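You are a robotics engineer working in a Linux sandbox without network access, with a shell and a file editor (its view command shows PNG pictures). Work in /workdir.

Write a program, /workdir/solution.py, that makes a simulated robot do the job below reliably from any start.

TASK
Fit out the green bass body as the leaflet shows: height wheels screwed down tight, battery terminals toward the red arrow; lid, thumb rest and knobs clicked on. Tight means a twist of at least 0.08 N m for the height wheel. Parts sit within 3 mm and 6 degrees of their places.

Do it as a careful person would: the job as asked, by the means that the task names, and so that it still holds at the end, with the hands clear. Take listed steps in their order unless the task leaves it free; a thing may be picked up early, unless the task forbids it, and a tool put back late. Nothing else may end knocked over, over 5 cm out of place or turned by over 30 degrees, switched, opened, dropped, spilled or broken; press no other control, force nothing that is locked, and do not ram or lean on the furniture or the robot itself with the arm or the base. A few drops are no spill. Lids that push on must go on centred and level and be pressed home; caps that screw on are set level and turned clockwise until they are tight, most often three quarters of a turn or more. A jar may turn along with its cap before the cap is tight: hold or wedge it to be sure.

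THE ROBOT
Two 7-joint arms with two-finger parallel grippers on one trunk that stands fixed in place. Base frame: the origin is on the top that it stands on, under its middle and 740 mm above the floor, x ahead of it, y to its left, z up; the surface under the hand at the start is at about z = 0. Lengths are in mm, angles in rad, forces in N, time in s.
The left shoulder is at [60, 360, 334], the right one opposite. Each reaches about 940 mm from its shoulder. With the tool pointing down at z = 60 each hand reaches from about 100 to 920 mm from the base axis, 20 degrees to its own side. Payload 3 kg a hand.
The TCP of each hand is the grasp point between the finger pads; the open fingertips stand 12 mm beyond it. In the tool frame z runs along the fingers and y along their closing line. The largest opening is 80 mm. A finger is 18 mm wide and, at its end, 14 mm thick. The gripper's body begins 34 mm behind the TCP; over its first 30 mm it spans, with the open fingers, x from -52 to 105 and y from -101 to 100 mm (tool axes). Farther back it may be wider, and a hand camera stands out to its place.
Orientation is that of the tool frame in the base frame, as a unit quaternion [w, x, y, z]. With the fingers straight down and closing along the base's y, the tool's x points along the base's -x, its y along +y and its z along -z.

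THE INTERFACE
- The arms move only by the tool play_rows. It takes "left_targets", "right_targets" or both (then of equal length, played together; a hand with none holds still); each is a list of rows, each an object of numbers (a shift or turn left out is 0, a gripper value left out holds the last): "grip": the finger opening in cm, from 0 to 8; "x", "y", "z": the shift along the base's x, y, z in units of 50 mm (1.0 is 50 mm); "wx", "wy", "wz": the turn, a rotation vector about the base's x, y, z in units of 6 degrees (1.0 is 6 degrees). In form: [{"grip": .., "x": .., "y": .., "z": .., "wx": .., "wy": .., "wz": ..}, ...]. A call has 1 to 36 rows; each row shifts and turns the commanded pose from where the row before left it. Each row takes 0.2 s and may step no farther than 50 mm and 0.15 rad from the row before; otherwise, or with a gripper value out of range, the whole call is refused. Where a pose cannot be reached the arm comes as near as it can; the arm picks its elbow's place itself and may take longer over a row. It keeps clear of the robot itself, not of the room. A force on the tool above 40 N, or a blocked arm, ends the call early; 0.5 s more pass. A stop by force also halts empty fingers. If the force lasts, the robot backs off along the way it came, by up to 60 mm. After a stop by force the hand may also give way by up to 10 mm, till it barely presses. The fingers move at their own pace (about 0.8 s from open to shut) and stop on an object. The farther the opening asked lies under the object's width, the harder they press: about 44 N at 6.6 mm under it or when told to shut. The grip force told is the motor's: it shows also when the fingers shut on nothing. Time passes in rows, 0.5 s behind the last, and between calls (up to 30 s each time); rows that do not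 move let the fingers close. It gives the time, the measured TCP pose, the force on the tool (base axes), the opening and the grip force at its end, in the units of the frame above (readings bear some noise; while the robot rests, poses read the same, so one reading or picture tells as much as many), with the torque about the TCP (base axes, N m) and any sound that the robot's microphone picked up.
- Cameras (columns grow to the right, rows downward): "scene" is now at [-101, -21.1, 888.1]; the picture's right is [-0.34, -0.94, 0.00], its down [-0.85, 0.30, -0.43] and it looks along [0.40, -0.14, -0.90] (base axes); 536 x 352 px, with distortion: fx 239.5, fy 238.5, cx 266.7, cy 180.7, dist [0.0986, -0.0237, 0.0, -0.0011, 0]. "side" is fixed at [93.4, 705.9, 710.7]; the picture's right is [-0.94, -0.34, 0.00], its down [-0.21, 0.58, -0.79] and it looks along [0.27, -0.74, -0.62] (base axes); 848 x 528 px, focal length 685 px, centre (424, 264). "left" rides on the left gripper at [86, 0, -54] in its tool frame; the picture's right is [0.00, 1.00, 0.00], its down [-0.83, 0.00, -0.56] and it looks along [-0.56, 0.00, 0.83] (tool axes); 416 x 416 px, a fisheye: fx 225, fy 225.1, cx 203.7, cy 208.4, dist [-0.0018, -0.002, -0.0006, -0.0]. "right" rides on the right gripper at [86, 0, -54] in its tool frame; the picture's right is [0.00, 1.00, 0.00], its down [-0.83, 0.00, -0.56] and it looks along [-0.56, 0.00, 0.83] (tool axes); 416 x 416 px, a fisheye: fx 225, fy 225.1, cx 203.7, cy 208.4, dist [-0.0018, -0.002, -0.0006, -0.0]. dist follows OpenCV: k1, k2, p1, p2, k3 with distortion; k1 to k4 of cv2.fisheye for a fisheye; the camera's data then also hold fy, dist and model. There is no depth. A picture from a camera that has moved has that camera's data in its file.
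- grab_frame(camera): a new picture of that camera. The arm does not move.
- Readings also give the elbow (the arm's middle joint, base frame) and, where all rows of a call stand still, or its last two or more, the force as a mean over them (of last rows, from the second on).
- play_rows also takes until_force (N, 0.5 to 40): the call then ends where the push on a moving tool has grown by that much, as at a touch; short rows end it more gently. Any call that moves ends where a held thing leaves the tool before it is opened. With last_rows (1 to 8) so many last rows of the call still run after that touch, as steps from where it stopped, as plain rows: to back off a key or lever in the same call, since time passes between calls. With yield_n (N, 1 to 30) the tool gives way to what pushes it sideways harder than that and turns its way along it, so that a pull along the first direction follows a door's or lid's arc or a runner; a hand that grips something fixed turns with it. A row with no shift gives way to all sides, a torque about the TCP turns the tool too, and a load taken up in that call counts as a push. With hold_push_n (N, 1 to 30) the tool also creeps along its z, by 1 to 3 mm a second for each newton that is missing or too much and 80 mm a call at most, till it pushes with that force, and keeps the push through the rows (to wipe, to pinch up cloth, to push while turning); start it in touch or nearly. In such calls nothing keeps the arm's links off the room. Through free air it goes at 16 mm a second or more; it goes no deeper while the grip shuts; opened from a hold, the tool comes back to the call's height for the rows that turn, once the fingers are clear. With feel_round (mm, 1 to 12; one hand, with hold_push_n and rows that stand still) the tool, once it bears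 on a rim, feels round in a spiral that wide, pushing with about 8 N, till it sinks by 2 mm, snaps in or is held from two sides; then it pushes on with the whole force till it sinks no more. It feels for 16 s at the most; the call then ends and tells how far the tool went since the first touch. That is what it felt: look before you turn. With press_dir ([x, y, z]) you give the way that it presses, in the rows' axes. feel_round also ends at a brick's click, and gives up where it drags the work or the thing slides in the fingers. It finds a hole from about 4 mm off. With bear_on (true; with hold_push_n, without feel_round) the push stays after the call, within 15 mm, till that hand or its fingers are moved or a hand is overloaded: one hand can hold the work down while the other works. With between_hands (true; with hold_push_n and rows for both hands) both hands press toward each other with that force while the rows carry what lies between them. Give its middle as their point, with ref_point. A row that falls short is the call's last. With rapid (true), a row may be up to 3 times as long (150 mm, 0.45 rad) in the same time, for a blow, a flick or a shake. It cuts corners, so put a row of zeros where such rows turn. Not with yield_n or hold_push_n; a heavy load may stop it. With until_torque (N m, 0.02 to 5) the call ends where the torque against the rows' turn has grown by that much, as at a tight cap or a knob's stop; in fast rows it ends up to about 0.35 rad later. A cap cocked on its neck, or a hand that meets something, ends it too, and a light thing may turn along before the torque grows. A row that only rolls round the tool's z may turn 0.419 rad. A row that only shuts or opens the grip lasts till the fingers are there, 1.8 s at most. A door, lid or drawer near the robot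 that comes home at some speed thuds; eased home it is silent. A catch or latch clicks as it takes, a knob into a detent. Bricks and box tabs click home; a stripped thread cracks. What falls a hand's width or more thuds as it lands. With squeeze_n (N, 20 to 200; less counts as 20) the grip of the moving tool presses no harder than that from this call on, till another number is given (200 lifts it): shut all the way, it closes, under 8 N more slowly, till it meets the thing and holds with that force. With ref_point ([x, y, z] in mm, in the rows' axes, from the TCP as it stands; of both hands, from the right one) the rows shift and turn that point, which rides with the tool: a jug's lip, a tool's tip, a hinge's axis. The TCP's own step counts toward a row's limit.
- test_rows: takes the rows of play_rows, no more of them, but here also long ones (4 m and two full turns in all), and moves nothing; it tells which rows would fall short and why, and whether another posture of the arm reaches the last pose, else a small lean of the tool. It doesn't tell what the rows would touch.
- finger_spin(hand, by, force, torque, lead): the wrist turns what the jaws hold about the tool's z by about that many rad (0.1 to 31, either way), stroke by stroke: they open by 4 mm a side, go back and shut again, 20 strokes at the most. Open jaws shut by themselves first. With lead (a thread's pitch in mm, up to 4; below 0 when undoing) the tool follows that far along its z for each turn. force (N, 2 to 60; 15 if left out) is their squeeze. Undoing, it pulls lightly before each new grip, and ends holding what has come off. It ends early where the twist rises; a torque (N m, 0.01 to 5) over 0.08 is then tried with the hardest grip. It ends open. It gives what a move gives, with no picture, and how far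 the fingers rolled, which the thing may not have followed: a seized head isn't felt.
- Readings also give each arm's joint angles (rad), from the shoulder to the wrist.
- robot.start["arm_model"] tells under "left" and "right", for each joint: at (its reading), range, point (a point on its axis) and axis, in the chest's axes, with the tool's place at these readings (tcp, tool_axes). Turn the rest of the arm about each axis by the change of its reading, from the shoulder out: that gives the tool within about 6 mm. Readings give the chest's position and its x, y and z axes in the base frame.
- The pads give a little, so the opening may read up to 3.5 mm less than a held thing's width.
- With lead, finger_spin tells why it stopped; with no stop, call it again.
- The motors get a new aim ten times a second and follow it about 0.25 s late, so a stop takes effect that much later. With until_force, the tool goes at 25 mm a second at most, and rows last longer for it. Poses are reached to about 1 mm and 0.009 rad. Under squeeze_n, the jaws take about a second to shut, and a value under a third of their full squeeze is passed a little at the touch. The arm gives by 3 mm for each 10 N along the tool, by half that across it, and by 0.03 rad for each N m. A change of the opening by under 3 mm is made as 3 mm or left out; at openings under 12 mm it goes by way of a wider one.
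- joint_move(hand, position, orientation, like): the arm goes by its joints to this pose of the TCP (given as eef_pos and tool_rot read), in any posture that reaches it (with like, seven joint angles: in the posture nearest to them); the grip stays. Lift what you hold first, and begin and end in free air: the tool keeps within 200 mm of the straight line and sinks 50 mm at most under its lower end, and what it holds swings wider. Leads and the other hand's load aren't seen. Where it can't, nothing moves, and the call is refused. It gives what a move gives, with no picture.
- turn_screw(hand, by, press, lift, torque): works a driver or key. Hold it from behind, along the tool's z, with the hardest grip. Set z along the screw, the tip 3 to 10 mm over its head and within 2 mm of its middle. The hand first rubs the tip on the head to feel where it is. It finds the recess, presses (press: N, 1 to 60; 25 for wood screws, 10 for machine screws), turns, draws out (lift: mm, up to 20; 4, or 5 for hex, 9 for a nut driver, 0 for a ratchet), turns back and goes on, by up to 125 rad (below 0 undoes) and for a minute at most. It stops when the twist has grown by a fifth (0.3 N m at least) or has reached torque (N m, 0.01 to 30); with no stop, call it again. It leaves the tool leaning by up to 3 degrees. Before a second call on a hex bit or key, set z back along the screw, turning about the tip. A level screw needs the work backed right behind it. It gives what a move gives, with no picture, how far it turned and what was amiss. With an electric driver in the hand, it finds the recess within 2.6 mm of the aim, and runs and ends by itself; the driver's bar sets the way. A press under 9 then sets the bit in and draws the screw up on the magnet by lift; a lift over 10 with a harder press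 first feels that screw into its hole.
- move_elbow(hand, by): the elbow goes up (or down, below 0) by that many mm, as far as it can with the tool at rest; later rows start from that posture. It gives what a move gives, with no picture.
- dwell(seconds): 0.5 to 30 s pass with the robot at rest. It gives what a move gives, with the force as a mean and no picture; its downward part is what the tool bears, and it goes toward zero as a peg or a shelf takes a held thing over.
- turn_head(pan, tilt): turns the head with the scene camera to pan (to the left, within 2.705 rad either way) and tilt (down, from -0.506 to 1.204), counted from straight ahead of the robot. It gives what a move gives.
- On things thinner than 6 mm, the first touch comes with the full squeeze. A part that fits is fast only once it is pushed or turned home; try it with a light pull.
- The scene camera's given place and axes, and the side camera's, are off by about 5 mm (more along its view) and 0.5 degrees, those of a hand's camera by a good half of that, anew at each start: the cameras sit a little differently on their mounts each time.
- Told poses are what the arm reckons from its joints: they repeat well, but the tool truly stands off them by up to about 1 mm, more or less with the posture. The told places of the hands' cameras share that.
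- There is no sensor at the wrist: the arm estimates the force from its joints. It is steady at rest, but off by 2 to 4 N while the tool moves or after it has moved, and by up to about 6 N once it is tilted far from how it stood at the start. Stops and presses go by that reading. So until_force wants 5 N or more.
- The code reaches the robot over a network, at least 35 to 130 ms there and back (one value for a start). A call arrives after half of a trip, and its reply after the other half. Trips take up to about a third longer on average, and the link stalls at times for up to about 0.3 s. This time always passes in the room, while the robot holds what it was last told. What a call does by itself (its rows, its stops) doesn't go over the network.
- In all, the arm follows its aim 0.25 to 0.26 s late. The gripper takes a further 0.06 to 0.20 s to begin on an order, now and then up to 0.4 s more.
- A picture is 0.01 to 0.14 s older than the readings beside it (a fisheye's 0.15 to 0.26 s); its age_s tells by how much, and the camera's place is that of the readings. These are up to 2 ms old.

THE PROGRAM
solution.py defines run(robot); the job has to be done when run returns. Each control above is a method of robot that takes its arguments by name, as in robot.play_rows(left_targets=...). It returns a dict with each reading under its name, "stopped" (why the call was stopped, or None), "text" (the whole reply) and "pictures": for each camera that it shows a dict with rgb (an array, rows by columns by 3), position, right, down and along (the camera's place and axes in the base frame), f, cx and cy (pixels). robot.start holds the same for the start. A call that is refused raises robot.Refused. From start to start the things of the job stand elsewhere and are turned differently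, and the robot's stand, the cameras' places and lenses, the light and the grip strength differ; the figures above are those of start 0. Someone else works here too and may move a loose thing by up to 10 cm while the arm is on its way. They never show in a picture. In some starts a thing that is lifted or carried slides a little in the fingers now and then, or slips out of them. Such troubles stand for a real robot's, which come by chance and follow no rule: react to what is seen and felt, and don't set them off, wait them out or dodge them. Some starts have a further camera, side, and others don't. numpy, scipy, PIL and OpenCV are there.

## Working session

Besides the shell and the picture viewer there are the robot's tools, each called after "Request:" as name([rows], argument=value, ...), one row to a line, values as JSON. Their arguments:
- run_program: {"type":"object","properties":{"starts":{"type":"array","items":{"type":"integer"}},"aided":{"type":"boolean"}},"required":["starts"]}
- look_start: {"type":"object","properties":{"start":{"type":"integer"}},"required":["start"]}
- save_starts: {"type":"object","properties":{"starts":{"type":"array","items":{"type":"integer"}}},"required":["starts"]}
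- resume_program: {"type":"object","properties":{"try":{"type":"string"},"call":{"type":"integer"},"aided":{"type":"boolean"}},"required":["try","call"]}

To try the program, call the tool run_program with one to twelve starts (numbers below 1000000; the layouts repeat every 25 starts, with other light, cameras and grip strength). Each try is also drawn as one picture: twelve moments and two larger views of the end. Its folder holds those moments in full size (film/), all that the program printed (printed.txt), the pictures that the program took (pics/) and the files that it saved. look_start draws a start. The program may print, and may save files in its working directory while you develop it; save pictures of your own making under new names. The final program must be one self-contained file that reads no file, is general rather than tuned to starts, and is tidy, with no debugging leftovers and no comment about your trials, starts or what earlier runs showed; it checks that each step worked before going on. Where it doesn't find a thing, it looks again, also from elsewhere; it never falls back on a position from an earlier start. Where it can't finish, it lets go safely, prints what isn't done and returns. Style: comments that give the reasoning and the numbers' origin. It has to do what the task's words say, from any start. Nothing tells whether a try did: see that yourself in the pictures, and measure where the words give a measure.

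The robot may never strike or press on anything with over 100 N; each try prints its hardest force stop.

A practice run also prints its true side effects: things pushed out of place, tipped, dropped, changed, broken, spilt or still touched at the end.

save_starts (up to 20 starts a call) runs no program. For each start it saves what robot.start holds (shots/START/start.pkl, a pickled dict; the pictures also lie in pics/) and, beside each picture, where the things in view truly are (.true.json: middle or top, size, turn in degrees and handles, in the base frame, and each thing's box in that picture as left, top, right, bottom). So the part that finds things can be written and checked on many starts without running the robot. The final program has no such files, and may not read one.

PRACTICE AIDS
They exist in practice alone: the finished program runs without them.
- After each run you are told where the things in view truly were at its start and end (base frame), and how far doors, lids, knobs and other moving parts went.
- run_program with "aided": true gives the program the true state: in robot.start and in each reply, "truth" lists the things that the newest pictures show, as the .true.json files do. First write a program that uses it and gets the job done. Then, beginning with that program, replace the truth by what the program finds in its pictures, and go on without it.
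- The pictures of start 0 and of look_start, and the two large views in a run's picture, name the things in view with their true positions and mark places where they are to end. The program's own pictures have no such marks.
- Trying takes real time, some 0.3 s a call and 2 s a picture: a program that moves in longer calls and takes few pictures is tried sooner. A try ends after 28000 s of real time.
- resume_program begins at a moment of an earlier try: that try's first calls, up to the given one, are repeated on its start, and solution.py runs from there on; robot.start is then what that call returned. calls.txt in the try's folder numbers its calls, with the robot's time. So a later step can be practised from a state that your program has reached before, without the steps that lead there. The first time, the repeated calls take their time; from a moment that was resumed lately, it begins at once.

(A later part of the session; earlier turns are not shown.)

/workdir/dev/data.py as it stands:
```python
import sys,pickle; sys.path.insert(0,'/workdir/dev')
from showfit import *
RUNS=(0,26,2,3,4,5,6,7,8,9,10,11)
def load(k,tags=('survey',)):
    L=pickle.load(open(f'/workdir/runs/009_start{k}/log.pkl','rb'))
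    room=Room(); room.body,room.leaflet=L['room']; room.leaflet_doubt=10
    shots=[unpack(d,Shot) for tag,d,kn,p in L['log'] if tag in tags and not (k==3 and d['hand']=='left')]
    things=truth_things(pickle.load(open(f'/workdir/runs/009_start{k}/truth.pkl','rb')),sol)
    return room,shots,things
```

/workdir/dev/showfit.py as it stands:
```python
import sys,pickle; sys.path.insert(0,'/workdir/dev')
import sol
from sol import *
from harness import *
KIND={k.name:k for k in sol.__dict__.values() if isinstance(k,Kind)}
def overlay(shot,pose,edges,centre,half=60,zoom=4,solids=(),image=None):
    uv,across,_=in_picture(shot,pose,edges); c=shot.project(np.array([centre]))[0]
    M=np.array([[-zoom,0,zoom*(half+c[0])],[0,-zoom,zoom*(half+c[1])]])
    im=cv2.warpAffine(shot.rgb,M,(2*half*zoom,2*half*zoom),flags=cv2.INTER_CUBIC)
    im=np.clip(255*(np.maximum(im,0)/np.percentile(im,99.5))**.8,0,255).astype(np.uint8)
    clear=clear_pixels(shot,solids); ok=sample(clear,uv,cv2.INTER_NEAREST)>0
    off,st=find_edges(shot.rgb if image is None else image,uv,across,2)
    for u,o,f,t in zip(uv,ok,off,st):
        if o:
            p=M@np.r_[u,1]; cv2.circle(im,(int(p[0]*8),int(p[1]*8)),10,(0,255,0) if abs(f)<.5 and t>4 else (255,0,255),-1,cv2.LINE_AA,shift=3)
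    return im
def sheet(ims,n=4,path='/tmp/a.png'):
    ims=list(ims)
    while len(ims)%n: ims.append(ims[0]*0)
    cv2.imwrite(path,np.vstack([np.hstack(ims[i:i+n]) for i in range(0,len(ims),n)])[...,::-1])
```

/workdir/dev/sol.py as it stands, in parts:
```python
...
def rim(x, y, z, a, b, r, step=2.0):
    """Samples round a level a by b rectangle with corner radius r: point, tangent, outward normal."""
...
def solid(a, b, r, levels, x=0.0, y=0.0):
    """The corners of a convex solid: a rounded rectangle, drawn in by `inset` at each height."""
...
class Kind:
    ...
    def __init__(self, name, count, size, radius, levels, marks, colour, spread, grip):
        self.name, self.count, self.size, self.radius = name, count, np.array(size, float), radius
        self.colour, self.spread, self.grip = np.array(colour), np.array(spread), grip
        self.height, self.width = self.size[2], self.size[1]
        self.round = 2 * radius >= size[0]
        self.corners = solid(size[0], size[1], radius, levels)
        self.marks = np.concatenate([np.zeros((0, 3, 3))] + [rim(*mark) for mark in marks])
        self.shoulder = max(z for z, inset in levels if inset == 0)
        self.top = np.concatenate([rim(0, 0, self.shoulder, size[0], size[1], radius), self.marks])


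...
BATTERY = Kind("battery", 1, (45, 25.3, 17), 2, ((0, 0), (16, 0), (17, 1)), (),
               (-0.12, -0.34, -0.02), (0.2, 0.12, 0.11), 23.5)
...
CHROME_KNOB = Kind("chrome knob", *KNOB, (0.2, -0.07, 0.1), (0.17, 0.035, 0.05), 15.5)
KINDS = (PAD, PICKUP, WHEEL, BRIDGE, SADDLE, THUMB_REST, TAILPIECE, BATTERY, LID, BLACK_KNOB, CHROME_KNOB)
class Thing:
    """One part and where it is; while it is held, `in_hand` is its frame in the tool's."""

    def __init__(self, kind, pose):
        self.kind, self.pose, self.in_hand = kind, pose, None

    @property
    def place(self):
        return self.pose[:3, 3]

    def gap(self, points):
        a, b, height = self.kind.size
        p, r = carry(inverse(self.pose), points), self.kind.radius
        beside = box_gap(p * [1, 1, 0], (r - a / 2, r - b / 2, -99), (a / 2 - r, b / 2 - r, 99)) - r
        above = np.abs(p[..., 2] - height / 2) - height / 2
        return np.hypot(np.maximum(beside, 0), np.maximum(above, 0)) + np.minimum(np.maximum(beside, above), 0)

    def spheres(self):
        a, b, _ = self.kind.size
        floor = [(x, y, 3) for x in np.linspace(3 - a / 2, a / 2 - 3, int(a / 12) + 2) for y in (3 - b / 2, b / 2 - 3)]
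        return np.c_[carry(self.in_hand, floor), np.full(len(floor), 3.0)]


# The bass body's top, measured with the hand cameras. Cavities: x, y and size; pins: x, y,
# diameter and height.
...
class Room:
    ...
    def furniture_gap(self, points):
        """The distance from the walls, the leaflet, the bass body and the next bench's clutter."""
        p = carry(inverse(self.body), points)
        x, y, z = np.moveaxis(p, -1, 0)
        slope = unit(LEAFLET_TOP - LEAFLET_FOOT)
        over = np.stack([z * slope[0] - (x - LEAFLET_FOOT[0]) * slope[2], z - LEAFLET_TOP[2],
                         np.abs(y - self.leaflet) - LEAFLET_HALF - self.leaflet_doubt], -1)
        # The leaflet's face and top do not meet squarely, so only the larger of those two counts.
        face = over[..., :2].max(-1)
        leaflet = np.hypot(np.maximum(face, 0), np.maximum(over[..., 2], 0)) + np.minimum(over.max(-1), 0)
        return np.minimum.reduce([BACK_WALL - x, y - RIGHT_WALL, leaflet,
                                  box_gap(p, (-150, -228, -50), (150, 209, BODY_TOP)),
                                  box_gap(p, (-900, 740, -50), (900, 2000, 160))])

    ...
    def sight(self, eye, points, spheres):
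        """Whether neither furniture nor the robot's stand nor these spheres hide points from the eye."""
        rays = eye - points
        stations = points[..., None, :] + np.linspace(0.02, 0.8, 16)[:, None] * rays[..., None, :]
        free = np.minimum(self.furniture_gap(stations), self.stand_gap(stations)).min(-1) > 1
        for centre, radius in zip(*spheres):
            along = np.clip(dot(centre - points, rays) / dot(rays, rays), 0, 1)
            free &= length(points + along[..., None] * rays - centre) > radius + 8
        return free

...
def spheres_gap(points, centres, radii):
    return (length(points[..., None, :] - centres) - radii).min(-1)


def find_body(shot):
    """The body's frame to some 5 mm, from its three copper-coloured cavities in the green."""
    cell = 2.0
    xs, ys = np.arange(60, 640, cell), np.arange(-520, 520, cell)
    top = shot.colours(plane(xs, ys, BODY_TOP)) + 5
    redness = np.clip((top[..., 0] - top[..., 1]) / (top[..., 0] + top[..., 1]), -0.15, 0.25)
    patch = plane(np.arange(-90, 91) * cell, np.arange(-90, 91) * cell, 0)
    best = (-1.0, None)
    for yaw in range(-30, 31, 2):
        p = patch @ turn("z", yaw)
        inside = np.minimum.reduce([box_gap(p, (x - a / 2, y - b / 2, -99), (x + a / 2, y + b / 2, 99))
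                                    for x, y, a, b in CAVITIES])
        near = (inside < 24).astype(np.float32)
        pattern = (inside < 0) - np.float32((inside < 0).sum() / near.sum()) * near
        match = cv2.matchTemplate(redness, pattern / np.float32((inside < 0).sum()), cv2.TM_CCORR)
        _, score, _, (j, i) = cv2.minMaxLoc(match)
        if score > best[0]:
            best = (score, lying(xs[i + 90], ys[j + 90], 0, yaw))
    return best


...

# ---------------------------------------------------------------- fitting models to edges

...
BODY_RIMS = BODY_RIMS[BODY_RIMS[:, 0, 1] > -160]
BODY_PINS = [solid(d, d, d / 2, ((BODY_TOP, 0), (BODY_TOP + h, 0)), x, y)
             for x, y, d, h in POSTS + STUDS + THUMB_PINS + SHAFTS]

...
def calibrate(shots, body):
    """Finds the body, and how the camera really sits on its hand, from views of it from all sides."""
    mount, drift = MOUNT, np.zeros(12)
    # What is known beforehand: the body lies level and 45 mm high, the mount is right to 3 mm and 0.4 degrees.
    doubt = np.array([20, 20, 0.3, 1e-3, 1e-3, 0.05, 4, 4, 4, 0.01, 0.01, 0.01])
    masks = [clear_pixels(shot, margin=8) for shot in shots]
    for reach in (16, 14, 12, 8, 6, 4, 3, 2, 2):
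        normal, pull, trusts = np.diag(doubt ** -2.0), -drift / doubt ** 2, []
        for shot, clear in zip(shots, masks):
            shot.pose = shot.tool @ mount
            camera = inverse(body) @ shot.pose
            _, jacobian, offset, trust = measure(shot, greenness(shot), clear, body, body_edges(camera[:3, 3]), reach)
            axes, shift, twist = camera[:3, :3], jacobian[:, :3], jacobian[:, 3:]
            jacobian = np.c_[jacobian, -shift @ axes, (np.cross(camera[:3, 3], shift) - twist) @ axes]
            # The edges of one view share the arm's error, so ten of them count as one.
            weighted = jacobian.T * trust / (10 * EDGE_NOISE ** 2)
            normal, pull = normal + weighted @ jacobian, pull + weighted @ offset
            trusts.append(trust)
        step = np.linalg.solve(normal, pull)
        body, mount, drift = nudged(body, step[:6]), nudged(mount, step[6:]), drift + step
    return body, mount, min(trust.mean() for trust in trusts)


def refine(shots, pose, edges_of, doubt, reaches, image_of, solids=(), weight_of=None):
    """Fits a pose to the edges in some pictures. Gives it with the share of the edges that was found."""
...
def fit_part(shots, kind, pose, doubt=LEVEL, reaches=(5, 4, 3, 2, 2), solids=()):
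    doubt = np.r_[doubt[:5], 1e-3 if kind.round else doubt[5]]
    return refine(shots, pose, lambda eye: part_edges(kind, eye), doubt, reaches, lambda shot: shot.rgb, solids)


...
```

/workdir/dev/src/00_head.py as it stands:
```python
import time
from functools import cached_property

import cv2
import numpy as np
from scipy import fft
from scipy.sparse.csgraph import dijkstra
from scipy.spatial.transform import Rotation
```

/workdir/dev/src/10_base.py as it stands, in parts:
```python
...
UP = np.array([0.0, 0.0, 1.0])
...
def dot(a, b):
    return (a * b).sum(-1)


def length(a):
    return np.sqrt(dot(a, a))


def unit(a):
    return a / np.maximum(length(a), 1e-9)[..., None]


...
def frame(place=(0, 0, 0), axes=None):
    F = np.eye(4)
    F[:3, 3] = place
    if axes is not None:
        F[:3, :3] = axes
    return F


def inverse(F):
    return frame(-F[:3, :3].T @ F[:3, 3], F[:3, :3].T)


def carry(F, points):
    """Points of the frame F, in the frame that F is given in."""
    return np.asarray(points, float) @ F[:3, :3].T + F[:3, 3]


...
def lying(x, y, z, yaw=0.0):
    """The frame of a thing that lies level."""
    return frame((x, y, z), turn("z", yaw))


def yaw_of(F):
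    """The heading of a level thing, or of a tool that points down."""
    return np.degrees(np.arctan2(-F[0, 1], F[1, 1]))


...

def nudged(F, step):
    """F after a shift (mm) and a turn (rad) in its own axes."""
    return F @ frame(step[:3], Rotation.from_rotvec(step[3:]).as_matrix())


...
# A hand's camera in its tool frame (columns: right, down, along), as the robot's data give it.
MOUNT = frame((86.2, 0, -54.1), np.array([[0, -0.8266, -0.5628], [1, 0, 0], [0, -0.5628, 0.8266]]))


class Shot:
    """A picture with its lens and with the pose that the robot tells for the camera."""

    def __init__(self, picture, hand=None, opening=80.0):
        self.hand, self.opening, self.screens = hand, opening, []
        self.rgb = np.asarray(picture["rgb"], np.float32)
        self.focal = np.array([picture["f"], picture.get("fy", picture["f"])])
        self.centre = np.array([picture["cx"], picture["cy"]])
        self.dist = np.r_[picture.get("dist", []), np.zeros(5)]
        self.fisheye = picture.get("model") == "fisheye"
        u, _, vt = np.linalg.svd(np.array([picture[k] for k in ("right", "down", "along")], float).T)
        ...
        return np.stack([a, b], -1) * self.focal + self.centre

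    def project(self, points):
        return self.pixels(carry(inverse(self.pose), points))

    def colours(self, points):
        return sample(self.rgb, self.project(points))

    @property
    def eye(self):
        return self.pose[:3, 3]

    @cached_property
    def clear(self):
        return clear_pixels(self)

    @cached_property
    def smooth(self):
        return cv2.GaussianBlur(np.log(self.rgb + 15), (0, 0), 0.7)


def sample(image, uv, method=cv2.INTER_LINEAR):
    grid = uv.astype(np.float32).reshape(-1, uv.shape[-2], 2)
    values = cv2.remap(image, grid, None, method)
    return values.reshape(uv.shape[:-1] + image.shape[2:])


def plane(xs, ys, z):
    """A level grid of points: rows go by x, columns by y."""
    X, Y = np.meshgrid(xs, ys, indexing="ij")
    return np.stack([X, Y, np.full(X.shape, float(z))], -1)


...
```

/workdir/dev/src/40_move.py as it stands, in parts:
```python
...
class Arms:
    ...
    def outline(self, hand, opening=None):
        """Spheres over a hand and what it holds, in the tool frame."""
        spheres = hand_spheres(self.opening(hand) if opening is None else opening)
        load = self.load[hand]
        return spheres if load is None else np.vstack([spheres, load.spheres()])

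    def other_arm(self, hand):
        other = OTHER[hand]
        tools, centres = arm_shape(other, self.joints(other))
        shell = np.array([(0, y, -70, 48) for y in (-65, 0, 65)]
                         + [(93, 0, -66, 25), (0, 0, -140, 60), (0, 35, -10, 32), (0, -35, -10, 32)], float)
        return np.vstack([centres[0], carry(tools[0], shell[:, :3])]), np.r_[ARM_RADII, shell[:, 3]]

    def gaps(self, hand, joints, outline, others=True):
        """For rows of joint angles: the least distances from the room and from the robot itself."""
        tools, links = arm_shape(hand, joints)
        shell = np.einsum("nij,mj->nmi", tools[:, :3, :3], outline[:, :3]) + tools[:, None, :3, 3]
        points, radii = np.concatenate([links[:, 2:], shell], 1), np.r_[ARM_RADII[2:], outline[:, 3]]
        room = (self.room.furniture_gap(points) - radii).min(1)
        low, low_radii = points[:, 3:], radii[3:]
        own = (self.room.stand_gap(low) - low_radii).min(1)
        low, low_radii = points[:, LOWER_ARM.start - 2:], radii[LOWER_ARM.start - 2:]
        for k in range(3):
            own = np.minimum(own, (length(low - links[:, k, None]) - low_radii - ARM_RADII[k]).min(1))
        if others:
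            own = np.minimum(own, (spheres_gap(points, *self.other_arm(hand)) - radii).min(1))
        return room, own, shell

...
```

View /tmp/a.png

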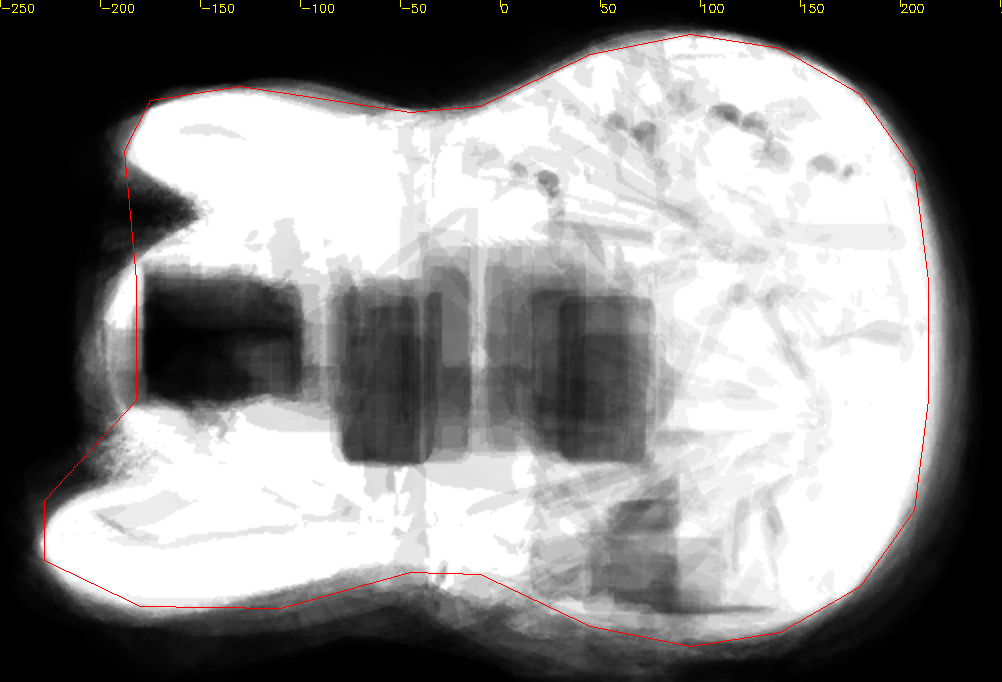

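```bash
cd /workdir/dev; cat > src/20_room.py <<'E'


# ---------------------------------------------------------------- the room

# The body is fixed to the bench, so the walls and the leaflet are measured in its frame too.
BACK_WALL, RIGHT_WALL, LEFT_EDGE, FRONT_EDGE = 375.0, -628.0, 625.0, -440.0
MAT = (163.0, 241.0)
LEAFLET_FOOT, LEAFLET_TOP, LEAFLET_HALF = np.array([181.0, 0, 0]), np.array([328.0, 0, 267]), 212.0
TIP = 12.0  # the fingertips stand this far beyond the TCP

# Spheres (x, y, z, radius in the tool frame) over the gripper's body, its plug, camera and wrist.
PALM = np.array([(x, y, z, 11) for x in (-10, 10) for y in np.linspace(-91, 91, 11) for z in (-45, -90)]
                + [(x, y, -67, 11) for x in (-10, 10) for y in (-91, 91)]
                + [(-49, y, z, 5) for y in (-14, 0, 14) for z in (-49, -64, -78)]
                + [(93, 0, -66, 21), (62, 0, -80, 9), (0, 0, -135, 46), (0, 0, -170, 46)]
                + [(0, y, -130, 24) for y in (-78, -50, 50, 78)])


def hand_spheres(opening):
    """The palm and the fingers, which are 18 mm wide, 14 mm thick at the end and thicker from 16 mm up."""
    section = ((3, 9), (11, 9), (3, -3), (11, -3), (17, -13), (23, -24))
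    return np.vstack([PALM, [(x, side * (opening / 2 + y), z, 3)
                             for side in (1, -1) for x in (-6, 0, 6) for y, z in section]])


def rod_gap(points, start, end, radius):
    start, span = np.asarray(start, float), np.subtract(end, start)
    along = np.clip(dot(points - start, span) / dot(span, span), 0, 1)
    return length(points - start - along[..., None] * span) - radius


def outline_distances(reach=600):
    """A map of the distance from the body's outline, a cell to the millimetre; below 0 inside."""
    inside = np.zeros((2 * reach + 1,) * 2, np.uint8)
    cv2.fillPoly(inside, [np.array(BODY_OUTLINE, np.int32)[:, ::-1] + reach], 1)
    return cv2.distanceTransform(1 - inside, cv2.DIST_L2, 0) - cv2.distanceTransform(inside, cv2.DIST_L2, 0)


BESIDE_BODY = outline_distances()


def beside_body(points):
    """The level distance from the body's outline, for points in the body's frame."""
    reach = len(BESIDE_BODY) // 2
    cells = np.clip(np.round(points[..., :2]).astype(int), -reach, reach) + reach
    return BESIDE_BODY[cells[..., 0], cells[..., 1]]


class Room:
    """What the arms have to keep clear of. Each `gap` is a distance, and below 0 inside."""

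    def __init__(self):
        self.body = None
        self.leaflet = np.array([-1, 1]) * (LEAFLET_HALF + 60)  # its two sides; till it is seen, all it may take up
        self.things = []

    def furniture_gap(self, points):
        """The distance from the walls, the leaflet, the bass body and the next bench's clutter."""
        p = carry(inverse(self.body), points)
        x, y, z = np.moveaxis(p, -1, 0)
        slope = unit(LEAFLET_TOP - LEAFLET_FOOT)
        face = np.maximum(z * slope[0] - (x - LEAFLET_FOOT[0]) * slope[2], z - LEAFLET_TOP[2])
        leaflet = corner_gap(face, np.maximum(self.leaflet[0] - y, y - self.leaflet[1]))
        return np.minimum.reduce([BACK_WALL - x, y - RIGHT_WALL, leaflet, corner_gap(beside_body(p), z - BODY_TOP),
                                  box_gap(p, (-900, 740, -50), (900, 2000, 160))])

    def fittings_gap(self, points):
        """The distance from all the space that the body's pins and fitted parts may take up."""
        return box_gap(carry(inverse(self.body), points), (-133, -73, 0), (124, 190, BODY_TOP + 29))

    @staticmethod
    def stand_gap(points):
        """The distance from the robot's fixed parts: the camera post and the arms' bases with their plates."""
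        p = np.array(points, float)
        p[..., 1] = np.abs(p[..., 1])
        return np.minimum.reduce([rod_gap(p, (0, 0, -50), (0, 0, 35), 53),
                                  box_gap(p, (-130, -26, 55), (74, 26, 112)),
                                  rod_gap(p, (-8, 0, 110), (-100, 0, 888), 28),
                                  rod_gap(p, (60, 360, -50), (60, 360, 90), 82),
                                  rod_gap(p, (60, 360, 90), (60, 360, 334), 58),
                                  box_gap(p, (-95, 265, -50), (80, 455, 22)),
                                  box_gap(p, (-90, 285, -50), (50, 435, 100))])

    def things_gap(self, points, but=()):
        """The distance from the parts and from the body's pins."""
        flat = points.reshape(-1, 3)
        low, high = flat.min(0) - 100, flat.max(0) + 100
        gaps = [np.full(points.shape[:-1], 100.0)]
        gaps += [thing.gap(points) for thing in self.things if thing not in but and thing.in_hand is None
                 and box_gap(thing.place, low, high) < 0]
        for x, y, diameter, height in PINS:
            foot = carry(self.body, (x, y, BODY_TOP))
            if box_gap(foot, low, high) < 0:
                gaps.append(rod_gap(points, foot, foot + height * UP, diameter / 2))
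        return np.minimum.reduce(gaps)

    def sight(self, eye, points, spheres):
        """Whether neither furniture nor the robot's stand nor these spheres hide points from the eye."""
        rays = eye - points
        stations = points[..., None, :] + np.linspace(0.02, 0.8, 16)[:, None] * rays[..., None, :]
        free = np.minimum(self.furniture_gap(stations), self.stand_gap(stations)).min(-1) > 0
        for centre, radius in zip(*spheres):
            along = np.clip(dot(centre - points, rays) / dot(rays, rays), 0, 1)
            free &= length(points + along[..., None] * rays - centre) > radius + 8
        return free

    def open_table(self, points):
        """Whether points lie over bare table: off the mat, the leaflet, the robot and the edges."""
        x, y, _ = np.moveaxis(carry(inverse(self.body), points), -1, 0)
        return ((x < BACK_WALL - 6) & (x > FRONT_EDGE) & (y > RIGHT_WALL + 6) & (y < LEFT_EDGE - 8)
                & ((np.abs(x) > MAT[0]) | (np.abs(y) > MAT[1])) & (self.stand_gap(points * [1, 1, 0]) > 6)
                & ((x < LEAFLET_FOOT[0]) | (y < self.leaflet[0]) | (y > self.leaflet[1])))
E
python3 - <<'E'
import re
old=open('/workdir/dev/sol.py').read()
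a=old.index('def find_body(shot):'); b=old.index('# ---------------------------------------------------------------- fitting models to edges')
finders=old[a:b].rstrip()+'\n'
p='src/10_base.py'; s=open(p).read()
s=s.replace('''def nudged(F, step):''','''def corner_gap(a, b):
    """The distance from the solid behind two faces that meet squarely, given the distances from these."""
    return np.hypot(np.maximum(a, 0), np.maximum(b, 0)) + np.minimum(np.maximum(a, b), 0)


def box_gap(points, low, high):
    over = np.maximum(np.asarray(low, float) - points, points - np.asarray(high, float))
    return length(np.maximum(over, 0)) + np.minimum(over.max(-1), 0)


def carry_all(frames, points):
    return np.einsum("nij,mj->nmi", frames[:, :3, :3], points) + frames[:, None, :3, 3]


def nudged(F, step):''')
open(p,'w').write(s)
p='src/15_parts.py'; s=open(p).read()
s=s.replace('''        beside = box_gap(p * [1, 1, 0], (r - a / 2, r - b / 2, -99), (a / 2 - r, b / 2 - r, 99)) - r
        above = np.abs(p[..., 2] - height / 2) - height / 2
        return np.hypot(np.maximum(beside, 0), np.maximum(above, 0)) + np.minimum(np.maximum(beside, above), 0)
''','''        beside = corner_gap(np.abs(p[..., 0]) - a / 2 + r, np.abs(p[..., 1]) - b / 2 + r) - r
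        return corner_gap(beside, p[..., 2] - height)

    def footprint(self):
        a, b, _ = self.kind.size
        return carry(self.pose, np.vstack([rim(0, 0, 2, a, b, self.kind.radius, 4)[:, 0], (0, 0, 2)]))
''')
s=s.replace('''    """One part and where it is; while it is held, `in_hand` is its frame in the tool's."""

    def __init__(self, kind, pose):
        self.kind, self.pose, self.in_hand = kind, pose, None
''','''    """One part and where it is. While it is held, `in_hand` is its frame in the tool's; once it is
    fitted, `seat` is its frame in the body's."""

    def __init__(self, kind, pose):
        self.kind, self.pose, self.in_hand, self.seat = kind, pose, None, None
''')
a=s.index("# The bass body's top")
s=s[:a]+'''# The bass body, measured with the hand cameras. Its frame has the origin on the table under the
# middle between the pickup cavities, x toward the leaflet and y toward the tail.
# Cavities: x, y and size. Pins: x, y, diameter and height.
BODY_TOP = 45.0
BODY_OUTLINE = ((-153, 95), (-146, 140), (-123, 180), (-85, 207), (-30, 214), (30, 214), (85, 207), (123, 180),
                (146, 140), (153, 95), (143, 45), (117, -10), (116, -45), (134, -110), (133, -180), (110, -228),
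                (80, -228), (30, -186), (-95, -188), (-120, -175), (-128, -130), (-114, -45), (-117, -10), (-143, 45))
CAVITIES = ((0, 51, 90.0, 39.1), (0, -51, 90.0, 39.1), (104.1, 104, 28.2, 56.5))
NECK_POCKET = (0, -146.1, 60.6, 70.3)
POSTS = ((46, 121.1, 6, 22), (-46, 121.1, 6, 22))
STUDS = ((39, 177.3, 7.5, 15), (-39, 177.3, 7.5, 15))
THUMB_PINS = ((78, 19, 4.3, 8), (78, -21, 4.3, 8))
SHAFTS = ((-98.2, 157.1, 5.8, 12.7), (-120.1, 113.9, 5.8, 12.7), (-116.2, 67.1, 5.8, 12.7), (-95.1, 24, 5.8, 12.7))
PINS = POSTS + STUDS + THUMB_PINS + SHAFTS
'''
s=s.replace("        self.height, self.width = self.size[2], self.size[1]\n","        self.height = self.size[2]\n")
open(p,'w').write(s)
p='src/30_fit.py'; s=open(p).read()
s=s.replace('''BODY_PINS = [solid(d, d, d / 2, ((BODY_TOP, 0), (BODY_TOP + h, 0)), x, y)
             for x, y, d, h in POSTS + STUDS + THUMB_PINS + SHAFTS]''','''BODY_PINS = [solid(d, d, d / 2, ((BODY_TOP, 0), (BODY_TOP + h, 0)), x, y) for x, y, d, h in PINS]''')
s=s.replace("    for reach in (16, 14, 12, 8, 6, 4, 3, 2, 2):","    for reach in (14, 12, 8, 6, 4, 3, 2, 2):")
open(p,'w').write(s)
open('src/35_find.py','w').write('''

# ---------------------------------------------------------------- finding things

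'''+finders+'''

def fit_leaflet_side(shots, body, y):
    """Trues up one side of the leaflet, on the edges of its face and of the sheet that it stands on."""
    edges = [(LEAFLET_FOOT + part * span, unit(span), (0, 1, 0)) for part in np.linspace(0.03, 1, 40)
             for span in (0.45 * (LEAFLET_TOP - LEAFLET_FOOT), np.array([150.0, 0, 0]))]
    fits = [refine(shots, body @ lying(0, y + by, 0), lambda eye: np.array(edges), (0.1, 6, 0.1, 1e-4, 1e-4, 1e-4),
                   (4, 3, 2), lambda shot: shot.rgb) for by in range(-12, 13, 4)]
    pose, share = max(fits, key=lambda fit: fit[1])
    return (inverse(body) @ pose)[1, 3], share


def matches(shot, near, edges, span, yaws, cell):
    """Yields the fits of level edges within `span` of the frame `near`: score and pose, the best first.

    The picture is drawn flat onto the edges' plane, and each edge in it becomes a complex number
    of twice its direction, so that dark on light counts the same as light on dark."""
    points, normals = edges[:, 0] @ [1, 1j, 0], edges[:, 2] @ [1, 1j, 0]
    size = cv2.getOptimalDFTSize(int(2 * (span + np.abs(points).max()) / cell) + 6)
    at = (np.arange(size) - size // 2) * cell
    uv = shot.project(carry(near, plane(at, at, edges[0, 0, 2])))
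    flat = sample(shot.smooth, uv)
    lines = (((cv2.Sobel(flat, -1, 0, 1) + 1j * cv2.Sobel(flat, -1, 1, 0)) / 8) ** 2).mean(-1)
    # Wood grain changes the brightness by some 2 % a millimetre, the edge of a part by 6 % or more.
    lines *= sample(shot.clear, uv, cv2.INTER_NEAREST) / (np.abs(lines) + (0.03 * cell) ** 2)
    spectrum = fft.fft2(lines.astype(np.complex64))
    best, best_yaw = np.full((size, size), -1, np.float32), np.zeros((size, size))
    for yaw in yaws:
        swing = np.exp(1j * np.radians(yaw))
        pattern, p = np.zeros((size, size), np.complex64), points * swing / cell
        np.add.at(pattern, (np.round(p.real).astype(int), np.round(p.imag).astype(int)), (normals * swing) ** 2)
        score = fft.ifft2(spectrum * fft.fft2(pattern).conj()).real / len(points)
        best_yaw[score > best] = yaw
        best = np.maximum(best, score)
    best[np.hypot(*np.meshgrid(at, at)) > span] = -1
    while True:
        _, score, _, (j, i) = cv2.minMaxLoc(best)
        yield score, near @ lying(at[i], at[j], 0, best_yaw[i, j])
        cv2.circle(best, (j, i), int((0.3 * np.abs(points).max() + 4) / cell), -1, -1)


def part_matches(shot, kind, near, span, swing, cell):
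    # From one heading to the next, the part's ends move by a cell and a half.
    steps = 0 if kind.round else int(np.ceil(np.radians(swing) * kind.size[0] / (3 * cell)))
    return matches(shot, near, kind.top, span, np.arange(-steps, steps + 1) * swing / max(steps, 1), cell)


def tint(colours):
    """The brightness, redness and blueness of the median of some colours, as logarithms."""
    red, green, blue = np.log(np.median(colours.reshape(-1, 3), 0) + 8)
    return np.array([green, red - green, blue - green])


def top_colours(shot, kind, pose):
    return shot.colours(carry(pose, plane(np.linspace(-0.38, 0.38, 15) * kind.size[0],
                                          np.linspace(-0.33, 0.33, 9) * kind.size[1], kind.shoulder)))


def colour_score(shot, kind, pose):
    """0 where a part has the colour of its kind, and less the farther it is off."""
    wood = shot.colours(carry(pose, rim(0, 0, 0, kind.size[0] + 24, kind.size[1] + 24, 12)[:, 0]))
    top = top_colours(shot, kind, pose)
    off = length((tint(top) - tint(wood) - kind.colour) / kind.spread)
    score = -0.04 * max(off ** 2 - 3, 0)
    if kind is CHROME_KNOB:
        # Chrome mirrors the wood, so its outline is faint; but its dome always shows a lamp's glint.
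        score += 0.45 * np.clip((np.log(top[..., 2].max() + 8) - np.log(np.median(top[..., 2]) + 8)) / 0.5 - 0.4, -0.4, 1)
    return score


def red_end_ahead(shots, pose):
    """The battery's pose, turned so that its x points to the red band by the terminals."""
    tops = [top_colours(shot, BATTERY, pose) for shot in shots]
    return pose if sum(tint(top[-3:])[1] - tint(top[:3])[1] for top in tops) > 0 else pose @ lying(0, 0, 0, 180)


def shows(shot, room, kind, pose):
    """Whether a picture shows nearly all of a part's top, and from near enough."""
    points = carry(pose, kind.top[::3, 0])
    clear = (sample(shot.clear, shot.project(points), cv2.INTER_NEAREST) > 0) & room.sight(shot.eye, points, shot.links)
    return clear.mean() > 0.8 and length(shot.eye - pose[:3, 3]) < 370


SURE, DOUBTFUL = 0.95, 0.6  # parts score 1.0 to 1.8; shadows, knots and corners stay under 0.8


def judge(shots, kind, pose):
    """Fits a supposed part to pictures that show it, and gives a score with the fitted pose.

    The score adds up the share of the edges that lie where they should, how well those of the top
    run along the model's, and the colour. It is a little lower the fewer the pictures are."""
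    pose, _ = fit_part(shots, kind, pose, reaches=(4, 3, 2, 2))
    scores = []
    for shot in shots:
        own, share = fit_part([shot], kind, pose, (0.7, 0.7, 0.2, 1e-3, 1e-3, 0.02), (2, 2))
        scores.append(share + next(part_matches(shot, kind, own, 1.5, 0, 1.0))[0] + colour_score(shot, kind, own))
    return np.mean(scores) - 0.15 / len(shots), red_end_ahead(shots, pose) if kind is BATTERY else pose


def sightings(shots, room, kind):
    """What may be parts of one kind on the free table: score and thing, the best first."""
    guesses = []
    for shot in shots:
        near = lying(*(shot.eye + shot.aim)[:2] / 2, 0, yaw_of(room.body))
        for score, pose in islice(part_matches(shot, kind, near, 1.1 * shot.eye[2], 90, 1.5), 60):
            if score < 0.25:
                break
            if (room.open_table(pose[:3, 3]) and colour_score(shot, kind, pose) > -0.8
                    and room.things_gap(pose[:3, 3] + UP) > 4):
                guesses.append((score, pose))
    found, tried = [], []
    for _, pose in sorted(guesses, key=lambda guess: -guess[0]):
        if len(tried) < 30 and all(length((pose - other)[:3, 3]) > 3 for other in tried):
            tried.append(pose)
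            showing = [shot for shot in shots if shows(shot, room, kind, pose)]
            if showing:
                score, pose = judge(showing, kind, pose)
                found.append((score, Thing(kind, pose)))
    return sorted(found, key=lambda sighting: -sighting[0])
''')
p='src/10_base.py'; s=open(p).read()
s=s.replace('''    @cached_property
    def clear(self):''','''    @property
    def aim(self):
        """The point of the table in the middle of what the fingers leave free."""
        ray = self.pose[:3, :3] @ FREE_VIEW
        return self.eye - ray * self.eye[2] / ray[2]

    @cached_property
    def clear(self):''')
s=s.replace('''

class Shot:''','''
FREE_VIEW = np.array([0, -np.sin(0.3), np.cos(0.3)])  # the middle of what the fingers leave free of its picture


class Shot:''')
s=s.replace("0.8266]]))\n\nFREE","0.8266]]))\nFREE")
open(p,'w').write(s)
p='src/00_head.py'; s=open(p).read()
s=s.replace('from functools import cached_property\n','from functools import cached_property\nfrom itertools import islice, product\n')
open(p,'w').write(s)
p='src/40_move.py'; s=open(p).read()
s=s.replace("own = np.minimum(own, (spheres_gap(points, *self.other_arm(hand)) - radii).min(1))","""centres, sizes = self.other_arm(hand)
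            own = np.minimum(own, ((length(points[:, :, None] - centres) - sizes).min(2) - radii).min(1))""")
s=s.replace('''shell = np.einsum("nij,mj->nmi", tools[:, :3, :3], outline[:, :3]) + tools[:, None, :3, 3]''','shell = carry_all(tools, outline[:, :3])')
open(p,'w').write(s)
E
./build.sh; sed -i 's/room.body,room.leaflet=L\[.room.\]; room.leaflet_doubt=10/room.body=L["room"][0]; room.leaflet=L["room"][1]+np.array([-222,222.])/' data.py
cat > /tmp/v.py <<'E'
import sys; sys.path.insert(0,'/workdir/dev')
from data import *
cv2.setNumThreads(1)
for k in map(int,sys.argv[1:]):
    room,shots,things=load(k); t0=time.time(); mid=room.leaflet.mean(); o=[]
    for i,h in enumerate(('right','left')):
        S=[s for s in shots if s.hand==h and abs(carry(inverse(room.body),s.eye)[1]-mid)>230 and length(s.eye-carry(room.body,(230,room.leaflet[i],30)))<420]
        if S:
            y,q=fit_leaflet_side(S,room.body,mid+(2*i-1)*212); o.append((len(S),round(y-mid,1),round(q,2))); room.leaflet[i]=y
    low=[];rej=[]
    for kind in sorted(KINDS,key=lambda k:-k.size[0]):
        n=0
        for sc,t in sightings(shots,room,kind):
            if room.things_gap(t.footprint()).min()<0: continue
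            if sc>SURE and n<kind.count: n+=1; room.things.append(t); low.append((round(sc,2),kind.name))
            else: rej.append((round(sc,2),kind.name))
    pickle.dump(([(t.kind.name,t.pose) for t in room.things],room.leaflet),open(f'/tmp/s{k}.pkl','wb'))
    print(k,len(room.things),round(time.time()-t0),str((o,sorted(low)[:3],sorted(rej)[-2:])).replace('np.float64',''))
E
export OMP_NUM_THREADS=1 OPENBLAS_NUM_THREADS=1; time (python3 /tmp/v.py 0 26 2 3 4 5 & python3 /tmp/v.py 6 7 8 9 10 11; wait)
```

```text
0 19 44 ([(4, (-214.7), (0.53)), (4, (200.0), (0.43))], [((1.23), 'saddle'), ((1.26), 'saddle'), ((1.28), 'saddle')], [((0.75), 'thumb rest'), ((0.77), 'thumb rest')])
26 19 43 ([(3, (-202.8), (0.43)), (3, (199.0), (0.53))], [((1.16), 'saddle'), ((1.17), 'battery'), ((1.17), 'saddle')], [((0.51), 'black knob'), ((0.6), 'thumb rest')])
2 19 37 ([(2, (-217.4), (0.4)), (2, (201.1), (0.76))], [((1.08), 'saddle'), ((1.16), 'chrome knob'), ((1.19), 'bridge')], [((0.98), 'thumb rest'), ((0.99), 'thumb rest')])
3 8 22 ([(3, (-203.9), (0.52))], [((1.47), 'battery'), ((1.48), 'chrome knob'), ((1.48), 'chrome knob')], [((0.62), 'saddle'), ((0.63), 'height wheel')])
4 19 43 ([(3, (-207.8), (0.6)), (4, (205.1), (0.55))], [((1.15), 'saddle'), ((1.27), 'saddle'), ((1.35), 'chrome knob')], [((0.61), 'pad'), ((0.62), 'height wheel')])
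5 19 34 ([(2, (-199.4), (0.5)), (3, (215.2), (0.56))], [((1.08), 'bridge'), ((1.08), 'saddle'), ((1.1), 'saddle')], [((0.61), 'pad'), ((0.62), 'chrome knob')])
6 19 39 ([(3, (-219.3), (0.5)), (3, (197.8), (0.36))], [((1.1), 'saddle'), ((1.1), 'tailpiece'), ((1.12), 'saddle')], [((0.77), 'chrome knob'), ((0.78), 'height wheel')])
7 19 43 ([(4, (-215.0), (0.56)), (4, (197.7), (0.69))], [((1.16), 'saddle'), ((1.18), 'saddle'), ((1.28), 'saddle')], [((0.67), 'height wheel'), ((0.68), 'height wheel')])
8 19 41 ([(3, (-212.4), (0.6)), (3, (198.6), (0.45))], [((1.09), 'saddle'), ((1.21), 'black knob'), ((1.22), 'height wheel')], [((0.6), 'chrome knob'), ((0.62), 'thumb rest')])
9 19 38 ([(2, (-206.7), (0.41)), (3, (210.1), (0.48))], [((1.19), 'chrome knob'), ((1.24), 'saddle'), ((1.32), 'saddle')], [((0.62), 'saddle'), ((0.67), 'pad')])
10 19 39 ([(3, (-215.0), (0.41)), (4, (200.9), (0.5))], [((0.97), 'saddle'), ((1.14), 'saddle'), ((1.15), 'saddle')], [((0.58), 'height wheel'), ((0.64), 'pad')])
11 19 35 ([(3, (-216.8), (0.49)), (2, (199.9), (0.59))], [((0.96), 'saddle'), ((1.09), 'saddle'), ((1.15), 'thumb rest')], [((0.69), 'height wheel'), ((0.84), 'height wheel')])
real	3m56.335s
user	7m35.670s
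sys	0m1.417s
```

```bash
cd /workdir/dev; cat > /tmp/v3.py <<'E'
import sys; sys.path.insert(0,'/workdir/dev')
from data import *
ims=[]
for k in (11,2,26):
    room,shots,things=load(k); T,room.leaflet=pickle.load(open(f'/tmp/s{k}.pkl','rb'))
    for i,h in enumerate(('right','left')):
        S=[s for s in shots if s.hand==h and abs(carry(inverse(room.body),s.eye)[1])>230 and length(s.eye-carry(room.body,(230,room.leaflet[i],30)))<420]
        edges = np.array([(LEAFLET_FOOT + part * span, unit(span), (0, 1, 0)) for part in np.linspace(0.0, 1, 12) for span in (0.45 * (LEAFLET_TOP - LEAFLET_FOOT), np.array([150.0, 0, 0]))])
        P=room.body@lying(0,room.leaflet[i],0)
        S.sort(key=lambda s:-(sample(s.clear,s.project(carry(P,edges[:,0])),0)>0).sum())
        for s in S[:2]: ims.append(overlay(s,P,edges,carry(P,(220,0,30)),half=66,zoom=3))
sheet(ims,4)
room,shots,things=load(2); T,room.leaflet=pickle.load(open(f'/tmp/s2.pkl','rb')); room.things=[Thing(KIND[n],p) for n,p in T]
for sc,t in sightings(shots,room,THUMB_REST)[:4]: print(sc,carry(inverse(room.body),t.place),yaw_of(t.pose))
E
python3 /tmp/v3.py
```

```text
0.9886722249978029 [167.97 113.55  -0.02] -90.39025163300687
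0.9808744370681829 [168.02 127.63  -0.03] -90.52136080736851
0.9361434153600405 [168.77 220.07  -0.31] -90.64058133341881
0.892054507152681 [167.98  99.25  -0.02] -90.53616651882061
```

View /tmp/a.png

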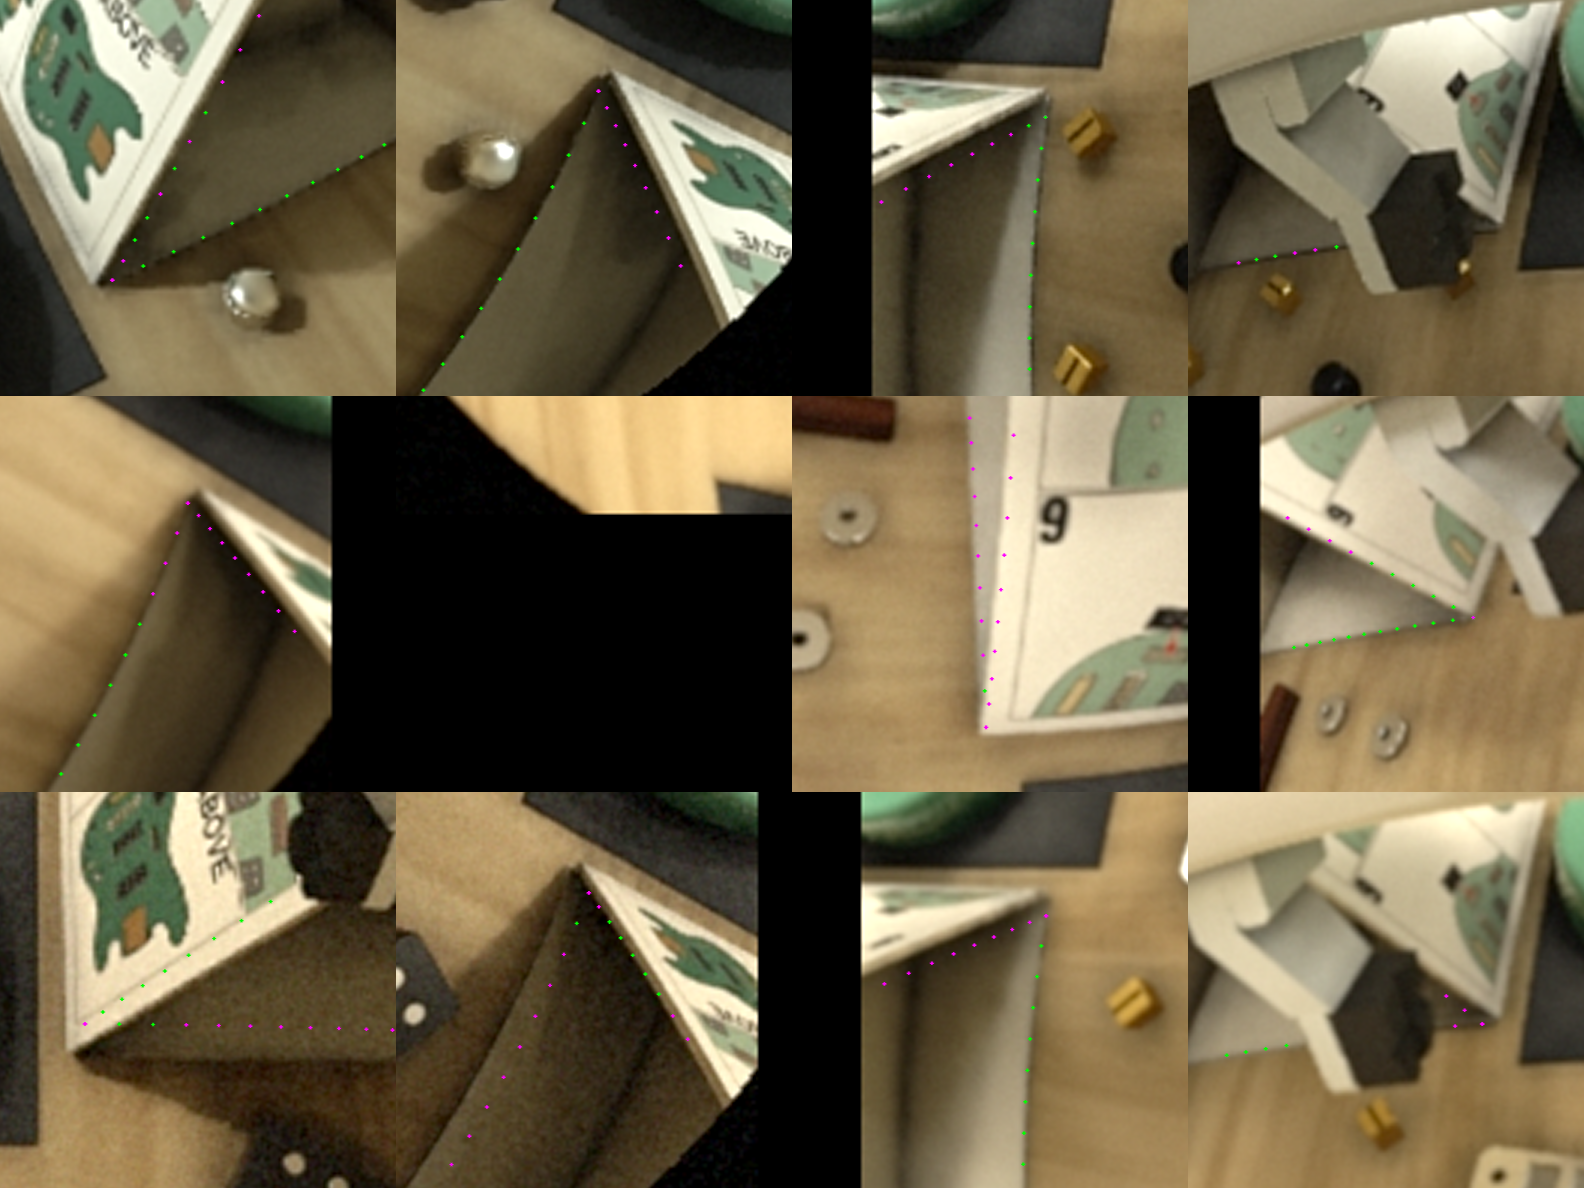

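```bash
cd /workdir/dev; cat > /tmp/v3.py <<'E'
import sys; sys.path.insert(0,'/workdir/dev')
from data import *
def edges(half,slope,face=True,floor=True):
    e=[((0,y,1),(0,1,0),(-1,0,0)) for y in np.linspace(-half,half,100)] if floor else []
    for side in(1,-1):
        for d in np.arange(8,150,4.):
            if floor: e.append(((d,side*half,1),(1,0,0),(0,side,0)))
            u=np.array([np.cos(np.radians(slope)),0,np.sin(np.radians(slope))])
            if face: e.append((1.5*d*u+[0,side*half,1],u,(0,side,0)))
    return np.array(e,float)
for k in RUNS:
    room,shots,things=load(k); mid=room.leaflet.mean(); E=edges(208,61,False)
    shots=[s for s in shots if length(s.eye-carry(room.body,(200,mid,30)))<520]
    fits=[refine(shots,room.body@lying(175+bx,mid+by,0),lambda e:E,(6,6,.1,1e-4,1e-4,.02),(5,3,2),lambda s:s.rgb) for by in(-12,-6,0) for bx in (-3,3)]
    p,q=max(fits,key=lambda f:f[1]); d=inverse(room.body)@p
    hs=[refine(shots,p,lambda e:edges(h,61,False),(1,1,.1,1e-4,1e-4,.003),(2,),lambda s:s.rgb)[1] for h in np.arange(205,213)]
    sl=[refine(shots,p,lambda e:edges(208,a,True,False),(.1,.1,.1,1e-4,1e-4,.0003),(2,),lambda s:s.rgb)[1] for a in np.arange(56,68)]
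    print(k,d[:2,3],round(yaw_of(d),2),round(q,2),'mid',mid,205+np.argmax(hs),56+np.argmax(sl),np.round(sl,2))
E
python3 /tmp/v3.py
```

```text
0 [172.72  -1.3 ] -0.04 0.6 mid 6.0 208 60 [0.16 0.19 0.29 0.52 0.58 0.47 0.47 0.35 0.37 0.4  0.35 0.35]
26 [177.43  -1.16] -0.01 0.51 mid 7.0 208 63 [0.12 0.11 0.11 0.09 0.09 0.11 0.28 0.42 0.39 0.34 0.38 0.33]
2 [177.15  41.1 ] -0.06 0.54 mid 47.0 208 58 [0.29 0.41 0.52 0.49 0.38 0.2  0.22 0.16 0.16 0.2  0.21 0.23]
3 [178.61  -0.24] -0.17 0.53 mid -3.0 208 61 [0.07 0.04 0.02 0.02 0.08 0.57 0.42 0.31 0.25 0.34 0.32 0.41]
4 [176.51   3.62] 0.36 0.66 mid 6.0 208 61 [0.09 0.09 0.11 0.11 0.4  0.52 0.49 0.46 0.45 0.42 0.5  0.34]
5 [176.07  -8.23] 0.24 0.36 mid -8.0 208 62 [0.13 0.19 0.26 0.42 0.46 0.39 0.48 0.43 0.4  0.4  0.4  0.44]
6 [174.22  -0.66] 0.56 0.52 mid 11.0 208 60 [0.25 0.27 0.28 0.31 0.46 0.41 0.43 0.38 0.31 0.28 0.24 0.27]
7 [176.27  -1.64] -0.22 0.55 mid 7.0 207 63 [0.09 0.09 0.1  0.15 0.26 0.51 0.58 0.59 0.56 0.56 0.53 0.47]
8 [174.72  -8.25] 0.48 0.53 mid 0.0 207 62 [0.08 0.05 0.04 0.08 0.26 0.47 0.54 0.5  0.44 0.4  0.41 0.35]
9 [175.95  -0.3 ] 0.11 0.45 mid -1.0 208 61 [0.2  0.15 0.08 0.04 0.11 0.4  0.29 0.27 0.28 0.28 0.23 0.19]
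10 [172.99  -0.84] -0.09 0.54 mid 6.0 209 60 [0.18 0.21 0.31 0.53 0.73 0.39 0.45 0.31 0.37 0.4  0.32 0.41]
11 [177.52  -1.91] 0.24 0.64 mid 7.0 209 63 [0.16 0.18 0.18 0.19 0.19 0.16 0.31 0.38 0.33 0.33 0.33 0.33]
```

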